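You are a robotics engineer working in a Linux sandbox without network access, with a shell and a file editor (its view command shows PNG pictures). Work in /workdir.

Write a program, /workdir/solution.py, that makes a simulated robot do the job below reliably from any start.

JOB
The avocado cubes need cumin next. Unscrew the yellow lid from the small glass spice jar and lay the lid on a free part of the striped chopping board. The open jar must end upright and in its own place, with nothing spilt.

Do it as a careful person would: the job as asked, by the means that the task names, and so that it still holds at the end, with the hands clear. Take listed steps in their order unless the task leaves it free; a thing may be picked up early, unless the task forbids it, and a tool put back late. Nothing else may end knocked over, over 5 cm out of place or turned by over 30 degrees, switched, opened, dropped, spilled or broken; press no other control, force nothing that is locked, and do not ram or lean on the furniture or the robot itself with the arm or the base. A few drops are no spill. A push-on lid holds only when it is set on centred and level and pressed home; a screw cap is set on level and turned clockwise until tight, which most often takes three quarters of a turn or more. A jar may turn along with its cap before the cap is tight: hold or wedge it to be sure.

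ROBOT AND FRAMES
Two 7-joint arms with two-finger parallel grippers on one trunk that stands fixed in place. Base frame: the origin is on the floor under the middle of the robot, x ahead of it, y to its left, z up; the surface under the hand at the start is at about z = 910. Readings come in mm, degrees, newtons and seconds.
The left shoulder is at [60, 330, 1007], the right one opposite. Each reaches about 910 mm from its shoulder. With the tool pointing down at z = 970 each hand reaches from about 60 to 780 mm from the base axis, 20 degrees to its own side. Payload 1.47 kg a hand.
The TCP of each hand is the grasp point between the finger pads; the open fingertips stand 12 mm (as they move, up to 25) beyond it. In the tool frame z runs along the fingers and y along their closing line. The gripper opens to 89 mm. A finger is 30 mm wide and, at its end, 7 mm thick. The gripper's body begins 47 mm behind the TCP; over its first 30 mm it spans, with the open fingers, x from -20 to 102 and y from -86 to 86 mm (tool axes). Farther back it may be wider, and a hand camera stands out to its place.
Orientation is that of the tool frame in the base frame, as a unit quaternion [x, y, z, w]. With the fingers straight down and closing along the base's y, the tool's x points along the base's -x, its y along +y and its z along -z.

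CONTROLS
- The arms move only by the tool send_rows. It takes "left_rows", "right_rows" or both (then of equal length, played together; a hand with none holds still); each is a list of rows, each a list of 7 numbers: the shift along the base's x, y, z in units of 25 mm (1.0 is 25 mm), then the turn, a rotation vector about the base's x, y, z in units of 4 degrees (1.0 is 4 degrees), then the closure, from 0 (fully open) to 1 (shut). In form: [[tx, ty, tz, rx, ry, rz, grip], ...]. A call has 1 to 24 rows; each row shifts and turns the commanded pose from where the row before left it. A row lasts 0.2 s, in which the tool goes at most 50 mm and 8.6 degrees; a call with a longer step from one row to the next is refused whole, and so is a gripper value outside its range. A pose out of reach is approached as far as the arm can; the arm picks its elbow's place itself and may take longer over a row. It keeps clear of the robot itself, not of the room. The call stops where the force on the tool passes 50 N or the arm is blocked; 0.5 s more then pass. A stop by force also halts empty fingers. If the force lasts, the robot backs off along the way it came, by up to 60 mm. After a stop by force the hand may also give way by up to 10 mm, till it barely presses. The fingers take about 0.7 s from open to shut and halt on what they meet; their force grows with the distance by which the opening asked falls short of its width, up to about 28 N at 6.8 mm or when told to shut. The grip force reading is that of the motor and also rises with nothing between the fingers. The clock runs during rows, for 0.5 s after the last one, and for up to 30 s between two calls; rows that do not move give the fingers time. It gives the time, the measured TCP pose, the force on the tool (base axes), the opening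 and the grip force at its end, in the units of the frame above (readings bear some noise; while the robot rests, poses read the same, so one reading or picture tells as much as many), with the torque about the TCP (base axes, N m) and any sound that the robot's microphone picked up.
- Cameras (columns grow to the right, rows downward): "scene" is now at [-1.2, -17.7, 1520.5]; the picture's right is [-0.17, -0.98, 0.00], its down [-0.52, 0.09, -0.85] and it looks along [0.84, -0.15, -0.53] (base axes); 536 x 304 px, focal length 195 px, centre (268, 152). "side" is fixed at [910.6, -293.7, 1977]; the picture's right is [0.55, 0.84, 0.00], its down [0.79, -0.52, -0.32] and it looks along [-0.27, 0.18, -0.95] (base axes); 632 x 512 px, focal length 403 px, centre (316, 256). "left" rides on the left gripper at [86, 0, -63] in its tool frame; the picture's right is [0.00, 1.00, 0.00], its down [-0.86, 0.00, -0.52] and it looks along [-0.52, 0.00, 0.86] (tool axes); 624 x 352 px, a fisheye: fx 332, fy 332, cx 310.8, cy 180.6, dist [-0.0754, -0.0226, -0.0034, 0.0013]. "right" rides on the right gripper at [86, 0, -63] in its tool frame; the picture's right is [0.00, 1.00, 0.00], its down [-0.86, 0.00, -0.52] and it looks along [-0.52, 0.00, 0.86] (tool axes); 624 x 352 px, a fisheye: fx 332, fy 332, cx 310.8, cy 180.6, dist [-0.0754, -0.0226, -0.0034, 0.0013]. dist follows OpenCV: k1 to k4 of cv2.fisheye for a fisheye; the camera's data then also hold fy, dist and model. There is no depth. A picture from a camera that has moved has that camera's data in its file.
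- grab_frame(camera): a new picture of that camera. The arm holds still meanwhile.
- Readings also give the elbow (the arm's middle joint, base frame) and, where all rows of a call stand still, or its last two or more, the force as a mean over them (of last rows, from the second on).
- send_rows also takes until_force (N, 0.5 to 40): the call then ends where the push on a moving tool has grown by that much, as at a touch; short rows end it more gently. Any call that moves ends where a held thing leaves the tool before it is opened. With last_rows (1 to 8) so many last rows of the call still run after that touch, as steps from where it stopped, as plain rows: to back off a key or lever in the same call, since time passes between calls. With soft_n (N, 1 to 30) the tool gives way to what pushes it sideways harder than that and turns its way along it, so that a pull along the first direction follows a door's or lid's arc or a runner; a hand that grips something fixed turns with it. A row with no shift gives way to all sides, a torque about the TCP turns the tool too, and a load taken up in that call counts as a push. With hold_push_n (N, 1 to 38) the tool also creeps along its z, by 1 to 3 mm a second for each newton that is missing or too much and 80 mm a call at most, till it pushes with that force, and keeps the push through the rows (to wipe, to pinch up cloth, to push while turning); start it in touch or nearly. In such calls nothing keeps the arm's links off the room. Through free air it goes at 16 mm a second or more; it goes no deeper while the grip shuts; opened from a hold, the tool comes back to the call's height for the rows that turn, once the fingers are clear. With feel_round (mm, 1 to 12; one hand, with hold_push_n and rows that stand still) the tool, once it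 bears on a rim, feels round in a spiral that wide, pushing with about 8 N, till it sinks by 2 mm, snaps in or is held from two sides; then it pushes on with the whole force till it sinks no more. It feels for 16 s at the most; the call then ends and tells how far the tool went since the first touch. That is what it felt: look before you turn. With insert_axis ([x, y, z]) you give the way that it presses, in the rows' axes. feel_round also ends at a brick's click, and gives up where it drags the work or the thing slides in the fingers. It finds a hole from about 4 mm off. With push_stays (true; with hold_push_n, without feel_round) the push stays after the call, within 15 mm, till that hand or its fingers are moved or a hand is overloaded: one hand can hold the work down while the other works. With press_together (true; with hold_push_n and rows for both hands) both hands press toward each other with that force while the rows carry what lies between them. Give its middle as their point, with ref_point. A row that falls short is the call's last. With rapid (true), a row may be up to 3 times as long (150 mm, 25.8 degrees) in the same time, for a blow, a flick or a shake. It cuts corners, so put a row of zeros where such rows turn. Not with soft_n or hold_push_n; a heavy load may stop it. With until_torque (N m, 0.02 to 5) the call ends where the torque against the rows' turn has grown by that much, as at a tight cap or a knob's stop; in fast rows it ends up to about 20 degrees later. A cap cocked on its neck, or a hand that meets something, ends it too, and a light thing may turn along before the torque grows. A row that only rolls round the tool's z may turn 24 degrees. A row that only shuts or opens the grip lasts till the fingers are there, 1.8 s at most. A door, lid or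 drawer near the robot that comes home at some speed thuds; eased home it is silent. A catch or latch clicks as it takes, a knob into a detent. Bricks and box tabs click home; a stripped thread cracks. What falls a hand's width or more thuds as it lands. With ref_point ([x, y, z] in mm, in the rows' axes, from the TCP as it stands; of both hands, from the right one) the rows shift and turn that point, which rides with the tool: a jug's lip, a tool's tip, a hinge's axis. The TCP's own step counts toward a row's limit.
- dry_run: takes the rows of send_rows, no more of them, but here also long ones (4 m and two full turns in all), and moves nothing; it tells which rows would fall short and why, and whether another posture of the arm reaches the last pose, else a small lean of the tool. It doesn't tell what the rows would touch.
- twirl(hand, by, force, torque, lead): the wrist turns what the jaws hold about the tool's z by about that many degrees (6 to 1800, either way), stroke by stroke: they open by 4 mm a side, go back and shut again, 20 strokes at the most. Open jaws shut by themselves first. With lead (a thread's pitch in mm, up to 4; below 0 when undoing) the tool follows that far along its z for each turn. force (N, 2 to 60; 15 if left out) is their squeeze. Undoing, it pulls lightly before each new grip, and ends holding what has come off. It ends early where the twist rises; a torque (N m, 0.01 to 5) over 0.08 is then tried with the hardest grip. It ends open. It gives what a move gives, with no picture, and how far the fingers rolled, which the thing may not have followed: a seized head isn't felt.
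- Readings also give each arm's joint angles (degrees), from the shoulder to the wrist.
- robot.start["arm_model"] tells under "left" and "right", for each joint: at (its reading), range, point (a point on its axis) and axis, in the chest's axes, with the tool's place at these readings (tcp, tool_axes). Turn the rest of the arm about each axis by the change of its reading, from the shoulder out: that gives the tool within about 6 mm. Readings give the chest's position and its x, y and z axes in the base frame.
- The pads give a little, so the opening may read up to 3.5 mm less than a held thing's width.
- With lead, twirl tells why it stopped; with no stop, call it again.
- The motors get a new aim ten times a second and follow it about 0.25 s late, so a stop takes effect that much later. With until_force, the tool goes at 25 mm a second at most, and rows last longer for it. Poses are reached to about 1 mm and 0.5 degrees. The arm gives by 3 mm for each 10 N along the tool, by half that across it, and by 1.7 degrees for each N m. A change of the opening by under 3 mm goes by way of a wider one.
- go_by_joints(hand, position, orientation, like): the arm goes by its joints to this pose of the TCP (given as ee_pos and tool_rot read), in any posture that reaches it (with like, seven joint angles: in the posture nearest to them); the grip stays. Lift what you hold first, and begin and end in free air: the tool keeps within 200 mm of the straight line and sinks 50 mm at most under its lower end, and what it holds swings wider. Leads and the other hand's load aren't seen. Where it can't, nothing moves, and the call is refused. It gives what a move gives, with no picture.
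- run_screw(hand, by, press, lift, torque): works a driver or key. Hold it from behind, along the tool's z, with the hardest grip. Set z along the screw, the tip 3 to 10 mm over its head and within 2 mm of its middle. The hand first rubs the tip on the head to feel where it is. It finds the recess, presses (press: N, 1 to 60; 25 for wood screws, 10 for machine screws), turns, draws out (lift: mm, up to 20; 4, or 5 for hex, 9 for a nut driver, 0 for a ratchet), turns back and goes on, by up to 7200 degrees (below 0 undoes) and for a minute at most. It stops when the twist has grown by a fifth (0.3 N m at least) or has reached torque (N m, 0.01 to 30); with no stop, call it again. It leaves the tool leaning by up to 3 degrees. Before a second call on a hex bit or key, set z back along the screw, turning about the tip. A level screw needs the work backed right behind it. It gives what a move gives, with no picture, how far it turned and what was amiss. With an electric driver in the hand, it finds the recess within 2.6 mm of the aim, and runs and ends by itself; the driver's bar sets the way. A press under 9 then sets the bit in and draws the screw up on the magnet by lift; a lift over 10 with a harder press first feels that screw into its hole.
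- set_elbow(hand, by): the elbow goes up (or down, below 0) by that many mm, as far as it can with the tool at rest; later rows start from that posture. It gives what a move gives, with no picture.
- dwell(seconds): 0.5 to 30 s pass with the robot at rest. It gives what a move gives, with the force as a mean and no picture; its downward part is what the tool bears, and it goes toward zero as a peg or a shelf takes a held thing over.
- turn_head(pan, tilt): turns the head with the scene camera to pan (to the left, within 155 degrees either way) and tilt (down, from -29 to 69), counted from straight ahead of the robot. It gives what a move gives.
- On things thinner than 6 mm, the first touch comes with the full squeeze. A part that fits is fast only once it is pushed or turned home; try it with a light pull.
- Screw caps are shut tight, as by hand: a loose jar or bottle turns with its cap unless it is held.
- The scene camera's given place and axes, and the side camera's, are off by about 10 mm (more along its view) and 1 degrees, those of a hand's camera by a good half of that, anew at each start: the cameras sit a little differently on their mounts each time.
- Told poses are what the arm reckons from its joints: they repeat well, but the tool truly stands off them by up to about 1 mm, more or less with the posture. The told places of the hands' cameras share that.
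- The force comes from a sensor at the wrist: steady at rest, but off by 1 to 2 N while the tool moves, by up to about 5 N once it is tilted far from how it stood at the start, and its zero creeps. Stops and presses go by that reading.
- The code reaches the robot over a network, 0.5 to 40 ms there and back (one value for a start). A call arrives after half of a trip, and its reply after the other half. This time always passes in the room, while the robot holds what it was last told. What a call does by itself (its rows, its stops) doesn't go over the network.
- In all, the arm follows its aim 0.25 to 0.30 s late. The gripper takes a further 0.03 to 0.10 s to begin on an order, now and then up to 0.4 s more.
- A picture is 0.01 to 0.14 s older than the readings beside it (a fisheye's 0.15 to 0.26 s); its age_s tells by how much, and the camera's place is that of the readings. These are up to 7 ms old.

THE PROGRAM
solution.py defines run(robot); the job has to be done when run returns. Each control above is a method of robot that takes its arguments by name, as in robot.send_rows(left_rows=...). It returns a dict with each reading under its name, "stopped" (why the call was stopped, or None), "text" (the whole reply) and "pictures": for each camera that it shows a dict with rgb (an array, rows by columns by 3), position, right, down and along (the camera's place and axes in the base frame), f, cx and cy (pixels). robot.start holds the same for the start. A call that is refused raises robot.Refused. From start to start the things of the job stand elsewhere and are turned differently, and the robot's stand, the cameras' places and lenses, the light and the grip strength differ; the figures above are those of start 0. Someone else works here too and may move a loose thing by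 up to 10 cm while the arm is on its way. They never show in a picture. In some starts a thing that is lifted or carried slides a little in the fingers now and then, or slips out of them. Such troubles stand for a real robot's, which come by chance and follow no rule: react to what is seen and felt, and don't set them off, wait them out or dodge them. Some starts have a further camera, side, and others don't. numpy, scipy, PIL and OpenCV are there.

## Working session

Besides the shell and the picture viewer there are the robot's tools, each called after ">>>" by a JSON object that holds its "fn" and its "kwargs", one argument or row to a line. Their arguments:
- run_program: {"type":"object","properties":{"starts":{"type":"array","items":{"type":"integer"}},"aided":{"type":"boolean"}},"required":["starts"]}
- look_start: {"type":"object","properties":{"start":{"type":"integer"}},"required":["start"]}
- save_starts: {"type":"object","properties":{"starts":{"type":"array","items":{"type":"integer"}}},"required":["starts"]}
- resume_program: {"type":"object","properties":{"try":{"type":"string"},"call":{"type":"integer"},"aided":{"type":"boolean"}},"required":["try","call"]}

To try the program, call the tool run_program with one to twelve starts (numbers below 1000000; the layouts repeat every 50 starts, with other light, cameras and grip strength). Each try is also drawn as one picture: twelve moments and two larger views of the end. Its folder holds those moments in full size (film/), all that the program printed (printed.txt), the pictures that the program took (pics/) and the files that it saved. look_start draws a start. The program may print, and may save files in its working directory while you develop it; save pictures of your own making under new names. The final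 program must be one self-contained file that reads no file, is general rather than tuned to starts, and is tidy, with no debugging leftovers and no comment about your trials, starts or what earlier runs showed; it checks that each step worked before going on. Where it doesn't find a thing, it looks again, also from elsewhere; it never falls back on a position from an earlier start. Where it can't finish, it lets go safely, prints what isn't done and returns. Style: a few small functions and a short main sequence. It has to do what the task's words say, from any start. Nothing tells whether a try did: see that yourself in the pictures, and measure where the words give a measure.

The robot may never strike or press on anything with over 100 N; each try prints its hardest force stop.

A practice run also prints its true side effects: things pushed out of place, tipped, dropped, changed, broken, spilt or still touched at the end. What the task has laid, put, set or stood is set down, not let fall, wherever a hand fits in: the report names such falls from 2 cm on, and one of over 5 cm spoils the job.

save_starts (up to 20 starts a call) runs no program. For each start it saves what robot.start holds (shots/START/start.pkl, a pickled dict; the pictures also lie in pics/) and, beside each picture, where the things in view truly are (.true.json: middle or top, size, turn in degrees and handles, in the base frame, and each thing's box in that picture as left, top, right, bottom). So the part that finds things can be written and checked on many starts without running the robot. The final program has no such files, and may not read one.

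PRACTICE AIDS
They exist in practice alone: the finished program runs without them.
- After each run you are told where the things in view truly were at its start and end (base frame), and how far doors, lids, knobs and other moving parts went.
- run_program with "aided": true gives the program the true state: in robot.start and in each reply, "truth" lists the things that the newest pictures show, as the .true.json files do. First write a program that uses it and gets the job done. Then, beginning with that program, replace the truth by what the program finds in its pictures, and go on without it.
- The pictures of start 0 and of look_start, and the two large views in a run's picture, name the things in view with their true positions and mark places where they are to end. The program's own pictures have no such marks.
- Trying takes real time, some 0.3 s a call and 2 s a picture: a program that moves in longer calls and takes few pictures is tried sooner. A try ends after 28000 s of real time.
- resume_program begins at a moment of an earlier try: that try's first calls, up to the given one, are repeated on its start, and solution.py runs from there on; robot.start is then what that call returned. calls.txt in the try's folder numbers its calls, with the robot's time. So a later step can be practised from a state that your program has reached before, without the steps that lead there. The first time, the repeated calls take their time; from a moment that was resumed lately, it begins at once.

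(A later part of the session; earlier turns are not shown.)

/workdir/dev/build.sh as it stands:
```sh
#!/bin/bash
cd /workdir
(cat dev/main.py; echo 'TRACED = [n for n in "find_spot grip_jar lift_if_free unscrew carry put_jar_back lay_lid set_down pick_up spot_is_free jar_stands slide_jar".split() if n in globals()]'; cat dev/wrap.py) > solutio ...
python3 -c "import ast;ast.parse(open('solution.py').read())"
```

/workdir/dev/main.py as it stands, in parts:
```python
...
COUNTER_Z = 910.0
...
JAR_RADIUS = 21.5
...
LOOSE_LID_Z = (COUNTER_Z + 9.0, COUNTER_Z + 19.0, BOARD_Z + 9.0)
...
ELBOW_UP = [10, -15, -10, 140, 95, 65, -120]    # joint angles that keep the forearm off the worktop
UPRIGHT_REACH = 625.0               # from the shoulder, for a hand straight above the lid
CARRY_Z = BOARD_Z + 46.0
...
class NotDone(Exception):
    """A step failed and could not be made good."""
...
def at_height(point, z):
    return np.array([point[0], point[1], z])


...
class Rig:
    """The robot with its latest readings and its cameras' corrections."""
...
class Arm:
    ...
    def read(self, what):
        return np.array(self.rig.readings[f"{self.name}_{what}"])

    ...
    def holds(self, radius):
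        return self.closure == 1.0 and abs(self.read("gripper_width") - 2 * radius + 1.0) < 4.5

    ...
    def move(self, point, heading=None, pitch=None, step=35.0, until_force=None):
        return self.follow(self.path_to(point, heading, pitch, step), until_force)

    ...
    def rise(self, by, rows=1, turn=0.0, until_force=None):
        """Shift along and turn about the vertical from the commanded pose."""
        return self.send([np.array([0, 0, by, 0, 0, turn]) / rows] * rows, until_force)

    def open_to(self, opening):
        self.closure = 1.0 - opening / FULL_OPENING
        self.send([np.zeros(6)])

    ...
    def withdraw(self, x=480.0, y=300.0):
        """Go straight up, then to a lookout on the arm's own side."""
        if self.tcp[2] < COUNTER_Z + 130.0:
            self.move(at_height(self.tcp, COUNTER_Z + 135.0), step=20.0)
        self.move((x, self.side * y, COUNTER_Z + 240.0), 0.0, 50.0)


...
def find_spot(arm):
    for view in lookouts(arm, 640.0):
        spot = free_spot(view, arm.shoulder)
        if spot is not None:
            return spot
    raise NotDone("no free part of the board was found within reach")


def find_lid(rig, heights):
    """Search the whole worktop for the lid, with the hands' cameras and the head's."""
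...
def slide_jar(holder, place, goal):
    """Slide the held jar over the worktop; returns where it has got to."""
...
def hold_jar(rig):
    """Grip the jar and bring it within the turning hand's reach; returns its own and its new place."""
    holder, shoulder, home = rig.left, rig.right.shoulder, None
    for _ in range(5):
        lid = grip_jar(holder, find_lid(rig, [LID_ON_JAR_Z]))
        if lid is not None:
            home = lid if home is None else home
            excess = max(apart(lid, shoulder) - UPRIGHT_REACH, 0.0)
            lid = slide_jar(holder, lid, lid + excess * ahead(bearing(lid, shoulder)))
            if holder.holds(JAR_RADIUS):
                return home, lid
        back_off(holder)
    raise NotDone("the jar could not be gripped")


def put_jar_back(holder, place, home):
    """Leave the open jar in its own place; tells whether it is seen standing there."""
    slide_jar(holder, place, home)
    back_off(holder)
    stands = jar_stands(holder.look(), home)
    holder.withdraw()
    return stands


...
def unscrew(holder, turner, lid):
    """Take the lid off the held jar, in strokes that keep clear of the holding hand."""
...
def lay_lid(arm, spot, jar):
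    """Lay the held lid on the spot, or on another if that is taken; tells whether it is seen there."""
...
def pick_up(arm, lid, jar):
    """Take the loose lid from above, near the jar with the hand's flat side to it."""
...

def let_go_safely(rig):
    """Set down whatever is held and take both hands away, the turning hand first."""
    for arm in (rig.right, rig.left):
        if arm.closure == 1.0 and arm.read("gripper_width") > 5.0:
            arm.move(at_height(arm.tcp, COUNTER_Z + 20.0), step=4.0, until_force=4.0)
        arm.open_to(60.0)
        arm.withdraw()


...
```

```bash
cd /workdir && python3 - <<'E'
s=open('dev/main.py').read()
s=s.replace('''            if holder.holds(JAR_RADIUS):
                return home, lid
''','''            if holder.holds(JAR_RADIUS):
                holder.rise(-PRESS_DEPTH)
                return home, lid
''')
s=s.replace('''    slide_jar(holder, place, home)
    back_off''','''    holder.rise(PRESS_DEPTH)
    slide_jar(holder, place, home)
    back_off''')
s=s.replace('''UPRIGHT_REACH =''','''PRESS_DEPTH = 3.0                   # keeps the held jar down on the worktop
UPRIGHT_REACH =''',1)
old=s[s.index('def let_go_safely'):]
new='''def let_go(arm):
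    """Set down whatever the hand still holds, and take it away."""
    if arm.closure == 1.0 and arm.read("gripper_width") > 5.0:
        arm.move(at_height(arm.tcp, COUNTER_Z + 20.0), step=4.0, until_force=4.0)
    arm.open_to(60.0)
    arm.withdraw()


def do_job(rig):
    holder, turner = rig.left, rig.right
    spot = find_spot(turner)
    home, jar = hold_jar(rig)
    try:
        unscrew(holder, turner, jar)
        laid = lay_lid(turner, spot, jar)
    finally:
        let_go(turner)
        stands = put_jar_back(holder, jar, home)
    for _ in range(6):
        laid = laid or (pick_up(turner, find_lid(rig, LOOSE_LID_Z), home) and lay_lid(turner, spot, home))
    turner.withdraw()
    if not laid:
        raise NotDone("the lid does not lie on the board")
    if not stands:
        raise NotDone("the jar was not seen upright in its place")


def run(robot):
    rig = Rig(robot)
    try:
        do_job(rig)
        print("Done: the jar stands open and its lid lies on the board.")
    except (NotDone, robot.Refused) as reason:
        print(f"Not done: {reason}.")
        let_go(rig.right)
        let_go(rig.left)
'''
s=s.replace(old,new)
open('dev/main.py','w').write(s)
E
dev/build.sh
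cat > dev/brief.sh <<'E'
#!/bin/bash
# compact digest of dev logs
for d in "$@"; do echo "== $d: $(tail -1 $d/printed.txt | cut -c1-80)"; 
grep -h "^grip_jar\|^slide_jar\|^lay_lid\|^pick_up\|^put_jar\|^unscrew" $d/log.txt | sed 's/ |.*//' | tr '\n' ';' | tr -s ' ' | cut -c1-600; echo
echo "   strokes $(grep -c '^lift_if' $d/log.txt); near-c $(grep '  fit' $d/log.txt | grep -v ' 440 ' | grep -o 'c=[0-9.]*' | cut -c3- | tr '\n' ' '); far-c $(grep '  fit' $d/log.txt | grep ' 440 ' | grep -o 'c=[0-9.]*' | cut -c3- | tr '\n' ' ')"
grep -h "  ! " $d/log.txt | grep -v "force on the tool changed" | cut -c1-220 | head -5; done
E
chmod +x dev/brief.sh
```

```text
(no output)
```

>>> {"fn": "run_program", "kwargs": {
  "starts": [50,51,52,53,54,55,56,57,58,59],
  "aided": true
}}

```text
start 50: the program ran to its end; ended at 117 s after 77 calls; force stops 0; side effects: none; picture: runs/017_start50/film.png
truly, at the start (base frame, mm): jar of cumin middle [600.0, 90.0, 960.0], turned 116.0 degrees; chopping board top [847.0, -235.0, 935.0], turned -90.0 degrees; lid middle [600.0, 90.0, 1004.0], turned 116.0 degrees; black phone middle [628.0, -254.0, 914.0], turned -85.0 degrees
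truly, at the end (base frame, mm): jar of cumin middle [603.0, 91.0, 960.0], turned 116.0 degrees; chopping board top [847.0, -235.0, 935.0], turned -90.0 degrees; black phone middle [628.0, -254.0, 914.0], turned -85.0 degrees; lid middle [731.0, -398.0, 944.0], turned 91.0 degrees; potato masher middle [510.0, 570.0, 940.0], turned -90.0 degrees; fork middle [590.0, 570.0, 921.0], turned -90.0 degrees; scored avocado cube middle [781.0, -313.0, 952.0], turned -177.0 degrees; scored avocado cube middle [780.0, -291.0, 948.0], turned -177.0 degrees; scored avocado cube middle [803.0, -313.0, 952.0], turned -177.0 degrees; small avocado half middle [800.0, -300.0, 950.0], turned -177.0 degrees; scored avocado cube middle [802.0, -290.0, 947.0], turned -177.0 degrees; steel measuring spoon middle [645.0, 570.0, 919.0], turned -90.0 degrees; scored avocado cube middle [788.0, -174.0, 956.0], turned 97.0 degrees; scored avocado cube middle [800.0, -191.0, 959.0], turned 97.0 degrees; scored avocado cube middle [822.0, -309.0, 953.0], turned -177.0 degrees; scored avocado cube middle [822.0, -289.0, 950.0], turned -177.0 degrees
truly, parts that move: third worktop cupboard drawer slides from 0 (shut) to 340 (open) mm: 0 at the start, 0 to 0 on the way, 0 at the end
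Done: the jar stands open and its lid lies on the board.

start 51: the program ran to its end; ended at 119 s after 77 calls; force stops 0; side effects: none; picture: runs/017_start51/film.png
truly, at the start (base frame, mm): jar of cumin middle [665.0, 63.0, 960.0], turned 11.0 degrees; chopping board top [847.0, -285.0, 935.0], turned -90.0 degrees; lid middle [665.0, 63.0, 1004.0], turned 11.0 degrees; black phone middle [628.0, -304.0, 914.0], turned -85.0 degrees
truly, at the end (base frame, mm): jar of cumin middle [666.0, 63.0, 960.0], turned 12.0 degrees; chopping board top [847.0, -285.0, 935.0], turned -90.0 degrees; black phone middle [628.0, -304.0, 914.0], turned -85.0 degrees; potato masher middle [510.0, 520.0, 940.0], turned -90.0 degrees; fork middle [590.0, 520.0, 921.0], turned -90.0 degrees; lid middle [737.0, -304.0, 944.0], turned -10.0 degrees; steel measuring spoon middle [645.0, 520.0, 919.0], turned -90.0 degrees; scored avocado cube middle [780.0, -341.0, 948.0], turned -177.0 degrees; scored avocado cube middle [781.0, -363.0, 952.0], turned -177.0 degrees; scored avocado cube middle [747.0, -130.0, 956.0], turned 103.0 degrees; scored avocado cube middle [788.0, -224.0, 956.0], turned 97.0 degrees; scored avocado cube middle [761.0, -148.0, 960.0], turned 103.0 degrees; scored avocado cube middle [800.0, -241.0, 959.0], turned 97.0 degrees; scored avocado cube middle [742.0, -109.0, 953.0], turned 103.0 degrees; scored avocado cube middle [802.0, -340.0, 947.0], turned -177.0 degrees; scored avocado cube middle [803.0, -363.0, 952.0], turned -177.0 degrees
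truly, parts that move: third worktop cupboard drawer slides from 0 (shut) to 340 (open) mm: 0 at the start, 0 to 0 on the way, 0 at the end
Done: the jar stands open and its lid lies on the board.

start 52: the program ran to its end; ended at 112 s after 77 calls; force stops 0; side effects: none; picture: runs/017_start52/film.png
truly, at the start (base frame, mm): jar of cumin middle [631.0, -5.0, 960.0], turned 43.0 degrees; chopping board top [847.0, -235.0, 935.0], turned -90.0 degrees; lid middle [631.0, -5.0, 1004.0], turned 43.0 degrees; black phone middle [628.0, -254.0, 914.0], turned -85.0 degrees
truly, at the end (base frame, mm): jar of cumin middle [632.0, -6.0, 960.0], turned 42.0 degrees; chopping board top [847.0, -235.0, 935.0], turned -90.0 degrees; black phone middle [628.0, -254.0, 914.0], turned -85.0 degrees; lid middle [734.0, -384.0, 944.0], turned 22.0 degrees; potato masher middle [510.0, 570.0, 940.0], turned -90.0 degrees; fork middle [590.0, 570.0, 921.0], turned -90.0 degrees; scored avocado cube middle [781.0, -313.0, 952.0], turned -177.0 degrees; scored avocado cube middle [780.0, -291.0, 948.0], turned -177.0 degrees; scored avocado cube middle [803.0, -313.0, 952.0], turned -177.0 degrees; small avocado half middle [800.0, -300.0, 950.0], turned -177.0 degrees; scored avocado cube middle [802.0, -290.0, 947.0], turned -177.0 degrees; steel measuring spoon middle [645.0, 570.0, 919.0], turned -90.0 degrees; scored avocado cube middle [788.0, -174.0, 956.0], turned 97.0 degrees; scored avocado cube middle [800.0, -191.0, 959.0], turned 97.0 degrees; scored avocado cube middle [822.0, -309.0, 953.0], turned -177.0 degrees; scored avocado cube middle [822.0, -289.0, 950.0], turned -177.0 degrees
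Done: the jar stands open and its lid lies on the board.

start 53: the program ran to its end; ended at 115 s after 76 calls; force stops 0; side effects: none; picture: runs/017_start53/film.png
truly, at the start (base frame, mm): jar of cumin middle [424.0, 180.0, 960.0], turned 76.0 degrees; chopping board top [897.0, -185.0, 935.0], turned -90.0 degrees; lid middle [424.0, 180.0, 1004.0], turned 76.0 degrees; third worktop cupboard drawer middle [485.0, 160.0, 761.0], slid to 0.0 (shut 0.0, open 340.0); black phone middle [678.0, -204.0, 914.0], turned -85.0 degrees
truly, at the end (base frame, mm): jar of cumin middle [424.0, 179.0, 960.0], turned 74.0 degrees; chopping board top [897.0, -185.0, 935.0], turned -90.0 degrees; black phone middle [678.0, -204.0, 914.0], turned -85.0 degrees; lid middle [780.0, -338.0, 944.0], turned 56.0 degrees; fourth worktop cupboard drawer middle [485.0, -320.0, 761.0], slid to 0.0 (shut 0.0, open 340.0); potato masher middle [560.0, 620.0, 940.0], turned -90.0 degrees; scored avocado cube middle [831.0, -263.0, 952.0], turned -177.0 degrees; fork middle [640.0, 620.0, 921.0], turned -90.0 degrees; scored avocado cube middle [830.0, -241.0, 948.0], turned -177.0 degrees; third worktop cupboard drawer middle [485.0, 160.0, 761.0], slid to 0.0 (shut 0.0, open 340.0); scored avocado cube middle [853.0, -263.0, 952.0], turned -177.0 degrees; small avocado half middle [850.0, -250.0, 950.0], turned -177.0 degrees; scored avocado cube middle [852.0, -240.0, 947.0], turned -177.0 degrees; scored avocado cube middle [872.0, -259.0, 953.0], turned -177.0 degrees; avocado cube middle [855.0, 210.0, 940.0], turned -99.0 degrees; steel measuring spoon middle [695.0, 620.0, 919.0], turned -90.0 degrees
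truly, parts that move: third worktop cupboard drawer slides from 0 (shut) to 340 (open) mm: 0 at the start, 0 to 0 on the way, 0 at the end; fourth worktop cupboard drawer slides from 0 (shut) to 340 (open) mm: 0 at the start, 0 to 0 on the way, 0 at the end; second worktop cupboard drawer slides from 0 (shut) to 340 (open) mm: 0 at the start, 0 to 0 on the way, 0 at the end
Done: the jar stands open and its lid lies on the board.

start 54: the program ran to its end; ended at 108 s after 75 calls; force stops 0; side effects: none; picture: runs/017_start54/film.png
truly, at the start (base frame, mm): jar of cumin middle [506.0, -134.0, 960.0], turned 16.0 degrees; chopping board top [897.0, -235.0, 935.0], turned -90.0 degrees; lid middle [506.0, -134.0, 1004.0], turned 16.0 degrees; third worktop cupboard drawer middle [485.0, 110.0, 761.0], slid to 0.0 (shut 0.0, open 340.0); scored avocado cube middle [794.0, -36.0, 951.0], turned 103.0 degrees; scored avocado cube middle [792.0, -59.0, 953.0], turned 103.0 degrees; scored avocado cube middle [805.0, -10.0, 950.0], turned 103.0 degrees; black phone middle [678.0, -254.0, 914.0], turned -85.0 degrees; scored avocado cube middle [797.0, -80.0, 956.0], turned 103.0 degrees; scored avocado cube middle [825.0, -30.0, 950.0], turned 103.0 degrees; dab of avocado pulp middle [822.0, 124.0, 938.0], turned -90.0 degrees; scored avocado cube middle [815.0, -56.0, 950.0], turned 103.0 degrees; big avocado half middle [814.0, -53.0, 955.0], turned 103.0 degrees; scored avocado cube middle [811.0, -98.0, 960.0], turned 103.0 degrees; scored avocado cube middle [820.0, -79.0, 952.0], turned 103.0 degrees
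truly, at the end (base frame, mm): jar of cumin middle [507.0, -134.0, 960.0], turned 17.0 degrees; chopping board top [897.0, -235.0, 935.0], turned -90.0 degrees; black phone middle [678.0, -254.0, 914.0], turned -85.0 degrees; potato masher middle [560.0, 570.0, 940.0], turned -90.0 degrees; fork middle [640.0, 570.0, 921.0], turned -90.0 degrees; lid middle [788.0, -378.0, 944.0], turned 14.0 degrees; fourth worktop cupboard drawer middle [485.0, -370.0, 761.0], slid to 0.0 (shut 0.0, open 340.0); scored avocado cube middle [831.0, -313.0, 952.0], turned -177.0 degrees; scored avocado cube middle [830.0, -291.0, 948.0], turned -177.0 degrees; scored avocado cube middle [853.0, -313.0, 952.0], turned -177.0 degrees; small avocado half middle [850.0, -300.0, 950.0], turned -177.0 degrees; scored avocado cube middle [852.0, -290.0, 947.0], turned -177.0 degrees; scored avocado cube middle [838.0, -174.0, 956.0], turned 97.0 degrees; third worktop cupboard drawer middle [485.0, 110.0, 761.0], slid to 0.0 (shut 0.0, open 340.0); scored avocado cube middle [850.0, -191.0, 959.0], turned 97.0 degrees; scored avocado cube middle [797.0, -80.0, 956.0], turned 103.0 degrees
truly, parts that move: third worktop cupboard drawer slides from 0 (shut) to 340 (open) mm: 0 at the start, 0 to 0 on the way, 0 at the end; fourth worktop cupboard drawer slides from 0 (shut) to 340 (open) mm: 0 at the start, 0 to 0 on the way, 0 at the end
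Done: the jar stands open and its lid lies on the board.

start 55: the program ran to its end; ended at 108 s after 75 calls; force stops 0; side effects: none; picture: runs/017_start55/film.png
truly, at the start (base frame, mm): jar of cumin middle [569.0, -69.0, 960.0], turned 119.0 degrees; chopping board top [847.0, -285.0, 935.0], turned -90.0 degrees; lid middle [569.0, -69.0, 1004.0], turned 119.0 degrees; black phone middle [628.0, -304.0, 914.0], turned -85.0 degrees
truly, at the end (base frame, mm): jar of cumin middle [571.0, -69.0, 960.0], turned 121.0 degrees; chopping board top [847.0, -285.0, 935.0], turned -90.0 degrees; black phone middle [628.0, -304.0, 914.0], turned -85.0 degrees; potato masher middle [510.0, 520.0, 940.0], turned -90.0 degrees; fork middle [590.0, 520.0, 921.0], turned -90.0 degrees; lid middle [743.0, -307.0, 944.0], turned 114.0 degrees; steel measuring spoon middle [645.0, 520.0, 919.0], turned -90.0 degrees; scored avocado cube middle [780.0, -341.0, 948.0], turned -177.0 degrees; scored avocado cube middle [781.0, -363.0, 952.0], turned -177.0 degrees; scored avocado cube middle [747.0, -130.0, 956.0], turned 103.0 degrees; scored avocado cube middle [788.0, -224.0, 956.0], turned 97.0 degrees; scored avocado cube middle [761.0, -148.0, 960.0], turned 103.0 degrees; scored avocado cube middle [800.0, -241.0, 959.0], turned 97.0 degrees; scored avocado cube middle [742.0, -109.0, 953.0], turned 103.0 degrees; scored avocado cube middle [802.0, -340.0, 947.0], turned -177.0 degrees; scored avocado cube middle [803.0, -363.0, 952.0], turned -177.0 degrees
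truly, parts that move: third worktop cupboard drawer slides from 0 (shut) to 340 (open) mm: 0 at the start, 0 to 0 on the way, 0 at the end
Done: the jar stands open and its lid lies on the board.

start 56: the program ran to its end; ended at 113 s after 75 calls; force stops 0; side effects: none; picture: runs/017_start56/film.png
truly, at the start (base frame, mm): jar of cumin middle [479.0, -206.0, 960.0], turned -124.0 degrees; chopping board top [897.0, -285.0, 935.0], turned -90.0 degrees; lid middle [479.0, -206.0, 1004.0], turned -124.0 degrees; third worktop cupboard drawer middle [485.0, 60.0, 761.0], slid to 0.0 (shut 0.0, open 340.0); black phone middle [678.0, -304.0, 914.0], turned -85.0 degrees; fourth worktop cupboard drawer middle [485.0, -420.0, 761.0], slid to 0.0 (shut 0.0, open 340.0)
truly, at the end (base frame, mm): jar of cumin middle [479.0, -207.0, 960.0], turned -124.0 degrees; chopping board top [897.0, -285.0, 935.0], turned -90.0 degrees; black phone middle [678.0, -304.0, 914.0], turned -85.0 degrees; potato masher middle [560.0, 520.0, 940.0], turned -90.0 degrees; fork middle [640.0, 520.0, 921.0], turned -90.0 degrees; lid middle [786.0, -306.0, 944.0], turned -117.0 degrees; steel measuring spoon middle [695.0, 520.0, 919.0], turned -90.0 degrees; fourth worktop cupboard drawer middle [485.0, -420.0, 761.0], slid to 0.0 (shut 0.0, open 340.0); scored avocado cube middle [830.0, -341.0, 948.0], turned -177.0 degrees; scored avocado cube middle [797.0, -130.0, 956.0], turned 103.0 degrees; scored avocado cube middle [831.0, -362.0, 952.0], turned -177.0 degrees; scored avocado cube middle [811.0, -148.0, 960.0], turned 103.0 degrees; scored avocado cube middle [838.0, -224.0, 956.0], turned 97.0 degrees; scored avocado cube middle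 [792.0, -109.0, 953.0], turned 103.0 degrees; scored avocado cube middle [851.0, -241.0, 959.0], turned 97.0 degrees; scored avocado cube middle [852.0, -340.0, 947.0], turned -177.0 degrees
truly, parts that move: third worktop cupboard drawer slides from 0 (shut) to 340 (open) mm: 0 at the start, 0 to 0 on the way, 0 at the end; fourth worktop cupboard drawer slides from 0 (shut) to 340 (open) mm: 0 at the start, 0 to 0 on the way, 0 at the end
Done: the jar stands open and its lid lies on the board.

start 57: the program ran to its end; ended at 119 s after 77 calls; force stops 0; side effects: none; picture: runs/017_start57/film.png
truly, at the start (base frame, mm): jar of cumin middle [593.0, 133.0, 960.0], turned -49.0 degrees; chopping board top [847.0, -285.0, 935.0], turned -90.0 degrees; lid middle [593.0, 133.0, 1004.0], turned -49.0 degrees
truly, at the end (base frame, mm): jar of cumin middle [593.0, 132.0, 960.0], turned -44.0 degrees; chopping board top [847.0, -285.0, 935.0], turned -90.0 degrees; black phone middle [628.0, -304.0, 914.0], turned -85.0 degrees; potato masher middle [510.0, 520.0, 940.0], turned -90.0 degrees; fork middle [590.0, 520.0, 921.0], turned -90.0 degrees; lid middle [740.0, -303.0, 944.0], turned -75.0 degrees; steel measuring spoon middle [645.0, 520.0, 919.0], turned -90.0 degrees; scored avocado cube middle [780.0, -341.0, 948.0], turned -177.0 degrees; scored avocado cube middle [781.0, -362.0, 952.0], turned -177.0 degrees; scored avocado cube middle [747.0, -130.0, 956.0], turned 103.0 degrees; scored avocado cube middle [788.0, -224.0, 956.0], turned 97.0 degrees; scored avocado cube middle [761.0, -148.0, 960.0], turned 103.0 degrees; scored avocado cube middle [801.0, -241.0, 959.0], turned 97.0 degrees; scored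 avocado cube middle [742.0, -109.0, 953.0], turned 103.0 degrees; scored avocado cube middle [802.0, -340.0, 947.0], turned -177.0 degrees; scored avocado cube middle [803.0, -363.0, 952.0], turned -177.0 degrees
truly, parts that move: third worktop cupboard drawer slides from 0 (shut) to 340 (open) mm: 0 at the start, 0 to 0 on the way, 0 at the end
Done: the jar stands open and its lid lies on the board.

start 58: the program ran to its end; ended at 118 s after 77 calls; force stops 0; side effects: none; picture: runs/017_start58/film.png
truly, at the start (base frame, mm): jar of cumin middle [527.0, 135.0, 960.0], turned 118.0 degrees; chopping board top [847.0, -285.0, 935.0], turned -90.0 degrees; lid middle [527.0, 135.0, 1004.0], turned 118.0 degrees; black phone middle [628.0, -304.0, 914.0], turned -85.0 degrees; scored avocado cube middle [742.0, -109.0, 953.0], turned 103.0 degrees; scored avocado cube middle [747.0, -130.0, 956.0], turned 103.0 degrees; scored avocado cube middle [744.0, -86.0, 951.0], turned 103.0 degrees; scored avocado cube middle [755.0, -60.0, 950.0], turned 103.0 degrees; scored avocado cube middle [761.0, -148.0, 960.0], turned 103.0 degrees
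truly, at the end (base frame, mm): jar of cumin middle [527.0, 134.0, 960.0], turned 116.0 degrees; chopping board top [847.0, -285.0, 935.0], turned -90.0 degrees; black phone middle [628.0, -304.0, 914.0], turned -85.0 degrees; potato masher middle [510.0, 520.0, 940.0], turned -90.0 degrees; fork middle [590.0, 520.0, 921.0], turned -90.0 degrees; lid middle [739.0, -304.0, 944.0], turned 96.0 degrees; steel measuring spoon middle [645.0, 520.0, 919.0], turned -90.0 degrees; scored avocado cube middle [780.0, -341.0, 948.0], turned -177.0 degrees; scored avocado cube middle [781.0, -362.0, 952.0], turned -177.0 degrees; scored avocado cube middle [747.0, -130.0, 956.0], turned 103.0 degrees; scored avocado cube middle [788.0, -224.0, 956.0], turned 97.0 degrees; scored avocado cube middle [761.0, -148.0, 960.0], turned 103.0 degrees; scored avocado cube middle [801.0, -241.0, 959.0], turned 97.0 degrees; scored avocado cube middle [742.0, -109.0, 953.0], turned 103.0 degrees; scored avocado cube middle [802.0, -340.0, 947.0], turned -177.0 degrees; scored avocado cube middle [803.0, -363.0, 952.0], turned -177.0 degrees
truly, parts that move: third worktop cupboard drawer slides from 0 (shut) to 340 (open) mm: 0 at the start, 0 to 0 on the way, 0 at the end
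Done: the jar stands open and its lid lies on the board.

start 59: the program ran to its end; ended at 115 s after 78 calls; force stops 0; side effects: none; picture: runs/017_start59/film.png
truly, at the start (base frame, mm): jar of cumin middle [467.0, 152.0, 960.0], turned -175.0 degrees; chopping board top [847.0, -235.0, 935.0], turned -90.0 degrees; lid middle [467.0, 152.0, 1004.0], turned -175.0 degrees; black phone middle [628.0, -254.0, 914.0], turned -85.0 degrees
truly, at the end (base frame, mm): jar of cumin middle [469.0, 153.0, 960.0], turned -174.0 degrees; chopping board top [847.0, -235.0, 935.0], turned -90.0 degrees; black phone middle [628.0, -254.0, 914.0], turned -85.0 degrees; lid middle [739.0, -374.0, 944.0], turned 159.0 degrees; potato masher middle [510.0, 570.0, 940.0], turned -90.0 degrees; fork middle [590.0, 570.0, 921.0], turned -90.0 degrees; scored avocado cube middle [781.0, -312.0, 952.0], turned -177.0 degrees; scored avocado cube middle [780.0, -291.0, 948.0], turned -177.0 degrees; scored avocado cube middle [803.0, -313.0, 952.0], turned -177.0 degrees; small avocado half middle [800.0, -300.0, 950.0], turned -177.0 degrees; scored avocado cube middle [802.0, -290.0, 947.0], turned -177.0 degrees; steel measuring spoon middle [645.0, 570.0, 919.0], turned -90.0 degrees; scored avocado cube middle [788.0, -174.0, 956.0], turned 97.0 degrees; scored avocado cube middle [801.0, -191.0, 959.0], turned 97.0 degrees; scored avocado cube middle [822.0, -309.0, 953.0], turned -177.0 degrees; scored avocado cube middle [822.0, -289.0, 950.0], turned -177.0 degrees
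truly, parts that move: third worktop cupboard drawer slides from 0 (shut) to 340 (open) mm: 0 at the start, 0 to 0 on the way, 0 at the end
Done: the jar stands open and its lid lies on the board.
```

```bash
cd /workdir && dev/brief.sh runs/017_start*
```

```text
== runs/017_start50: Done: the jar stands open and its lid lies on the board.
grip_jar t=30 -> [ 602. 89.2 1004. ];slide_jar t=33 -> [ 554. 52.5 1004. ];unscrew t=89 -> None;lay_lid t=101 -> True;slide_jar t=110 -> [ 602.8 89.2 1004. ];put_jar_back t=116 -> True;

   strokes 4; near-c 0.69 0.82 0.64 0.74 0.93 ; far-c 0.79 0.69  
== runs/017_start51: Done: the jar stands open and its lid lies on the board.
grip_jar t=30 -> [ 666.4 59.3 1004. ];slide_jar t=34 -> [ 586.4 7.6 1004. ];unscrew t=92 -> None;lay_lid t=102 -> True;slide_jar t=112 -> [ 667.3 59.7 1004. ];put_jar_back t=118 -> True;

   strokes 4; near-c 0.62 0.72 0.63 0.84 0.92 ; far-c 0.82 0.70 0.82 
== runs/017_start52: Done: the jar stands open and its lid lies on the board.
grip_jar t=30 -> [ 632.6 -5.2 1004. ];slide_jar t=31 -> [ 604.2 -21.4 1004. ];unscrew t=87 -> None;lay_lid t=97 -> True;slide_jar t=104 -> [ 633.6 -5.2 1004. ];put_jar_back t=111 -> True;

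   strokes 4; near-c 0.64 0.92 0.80 0.70 0.89 ; far-c 0.81 0.81 0.07 
== runs/017_start53: Done: the jar stands open and its lid lies on the board.
grip_jar t=30 -> [ 424.9 178.1 1004. ];slide_jar t=30 -> [ 424.9 178.1 1004. ];unscrew t=89 -> None;lay_lid t=102 -> True;slide_jar t=107 -> [ 424.9 178.1 1004. ];put_jar_back t=114 -> True;

   strokes 4; near-c 0.67 0.81 0.66 0.87 0.88 ; far-c 0.32 0.38 0.75 
== runs/017_start54: Done: the jar stands open and its lid lies on the board.
grip_jar t=29 -> [ 506.8 -135.3 1004. ];slide_jar t=29 -> [ 506.8 -135.3 1004. ];unscrew t=85 -> None;lay_lid t=95 -> True;slide_jar t=100 -> [ 506.8 -135.3 1004. ];put_jar_back t=108 -> True;

   strokes 4; near-c 0.91 1.03 0.97 0.66 0.83 ; far-c 0.51 0.77 0.72 
== runs/017_start55: Done: the jar stands open and its lid lies on the board.
grip_jar t=29 -> [ 568.8 -70.1 1004. ];slide_jar t=29 -> [ 568.8 -70.1 1004. ];unscrew t=84 -> None;lay_lid t=94 -> True;slide_jar t=100 -> [ 568.8 -70.1 1004. ];put_jar_back t=107 -> True;

   strokes 4; near-c 0.74 1.08 0.90 0.66 0.80 ; far-c 0.86 0.82 0.62 
== runs/017_start56: Done: the jar stands open and its lid lies on the board.
grip_jar t=30 -> [ 478.8 -205.6 1004. ];slide_jar t=30 -> [ 478.8 -205.6 1004. ];unscrew t=90 -> None;lay_lid t=100 -> True;slide_jar t=105 -> [ 478.8 -205.6 1004. ];put_jar_back t=112 -> True;

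   strokes 4; near-c 0.92 0.95 1.03 0.59 0.79 ; far-c 0.46 0.33 0.67 
== runs/017_start57: Done: the jar stands open and its lid lies on the board.
grip_jar t=30 -> [ 592.2 132.5 1004. ];slide_jar t=34 -> [ 531.4 79.9 1004. ];unscrew t=90 -> None;lay_lid t=102 -> True;slide_jar t=111 -> [ 593. 132.6 1004. ];put_jar_back t=118 -> True;

   strokes 4; near-c 0.70 0.81 0.68 0.95 0.85 ; far-c 0.45 0.71 0.76 
== runs/017_start58: Done: the jar stands open and its lid lies on the board.
grip_jar t=30 -> [ 526.1 132.3 1004. ];slide_jar t=32 -> [ 503.8 109.8 1004. ];unscrew t=91 -> None;lay_lid t=103 -> True;slide_jar t=110 -> [ 526.7 132.6 1004. ];put_jar_back t=117 -> True;

   strokes 4; near-c 0.70 0.92 0.71 0.93 0.83 ; far-c 0.48 0.83 0.75 
== runs/017_start59: Done: the jar stands open and its lid lies on the board.
grip_jar t=30 -> [ 468.5 153.3 1004. ];slide_jar t=31 -> [ 463.5 146.7 1004. ];unscrew t=87 -> None;lay_lid t=100 -> True;slide_jar t=107 -> [ 469.1 153.4 1004. ];put_jar_back t=114 -> True;

   strokes 4; near-c 0.68 0.81 0.69 0.93 0.76 ; far-c 0.30 0.37 0.75 
```

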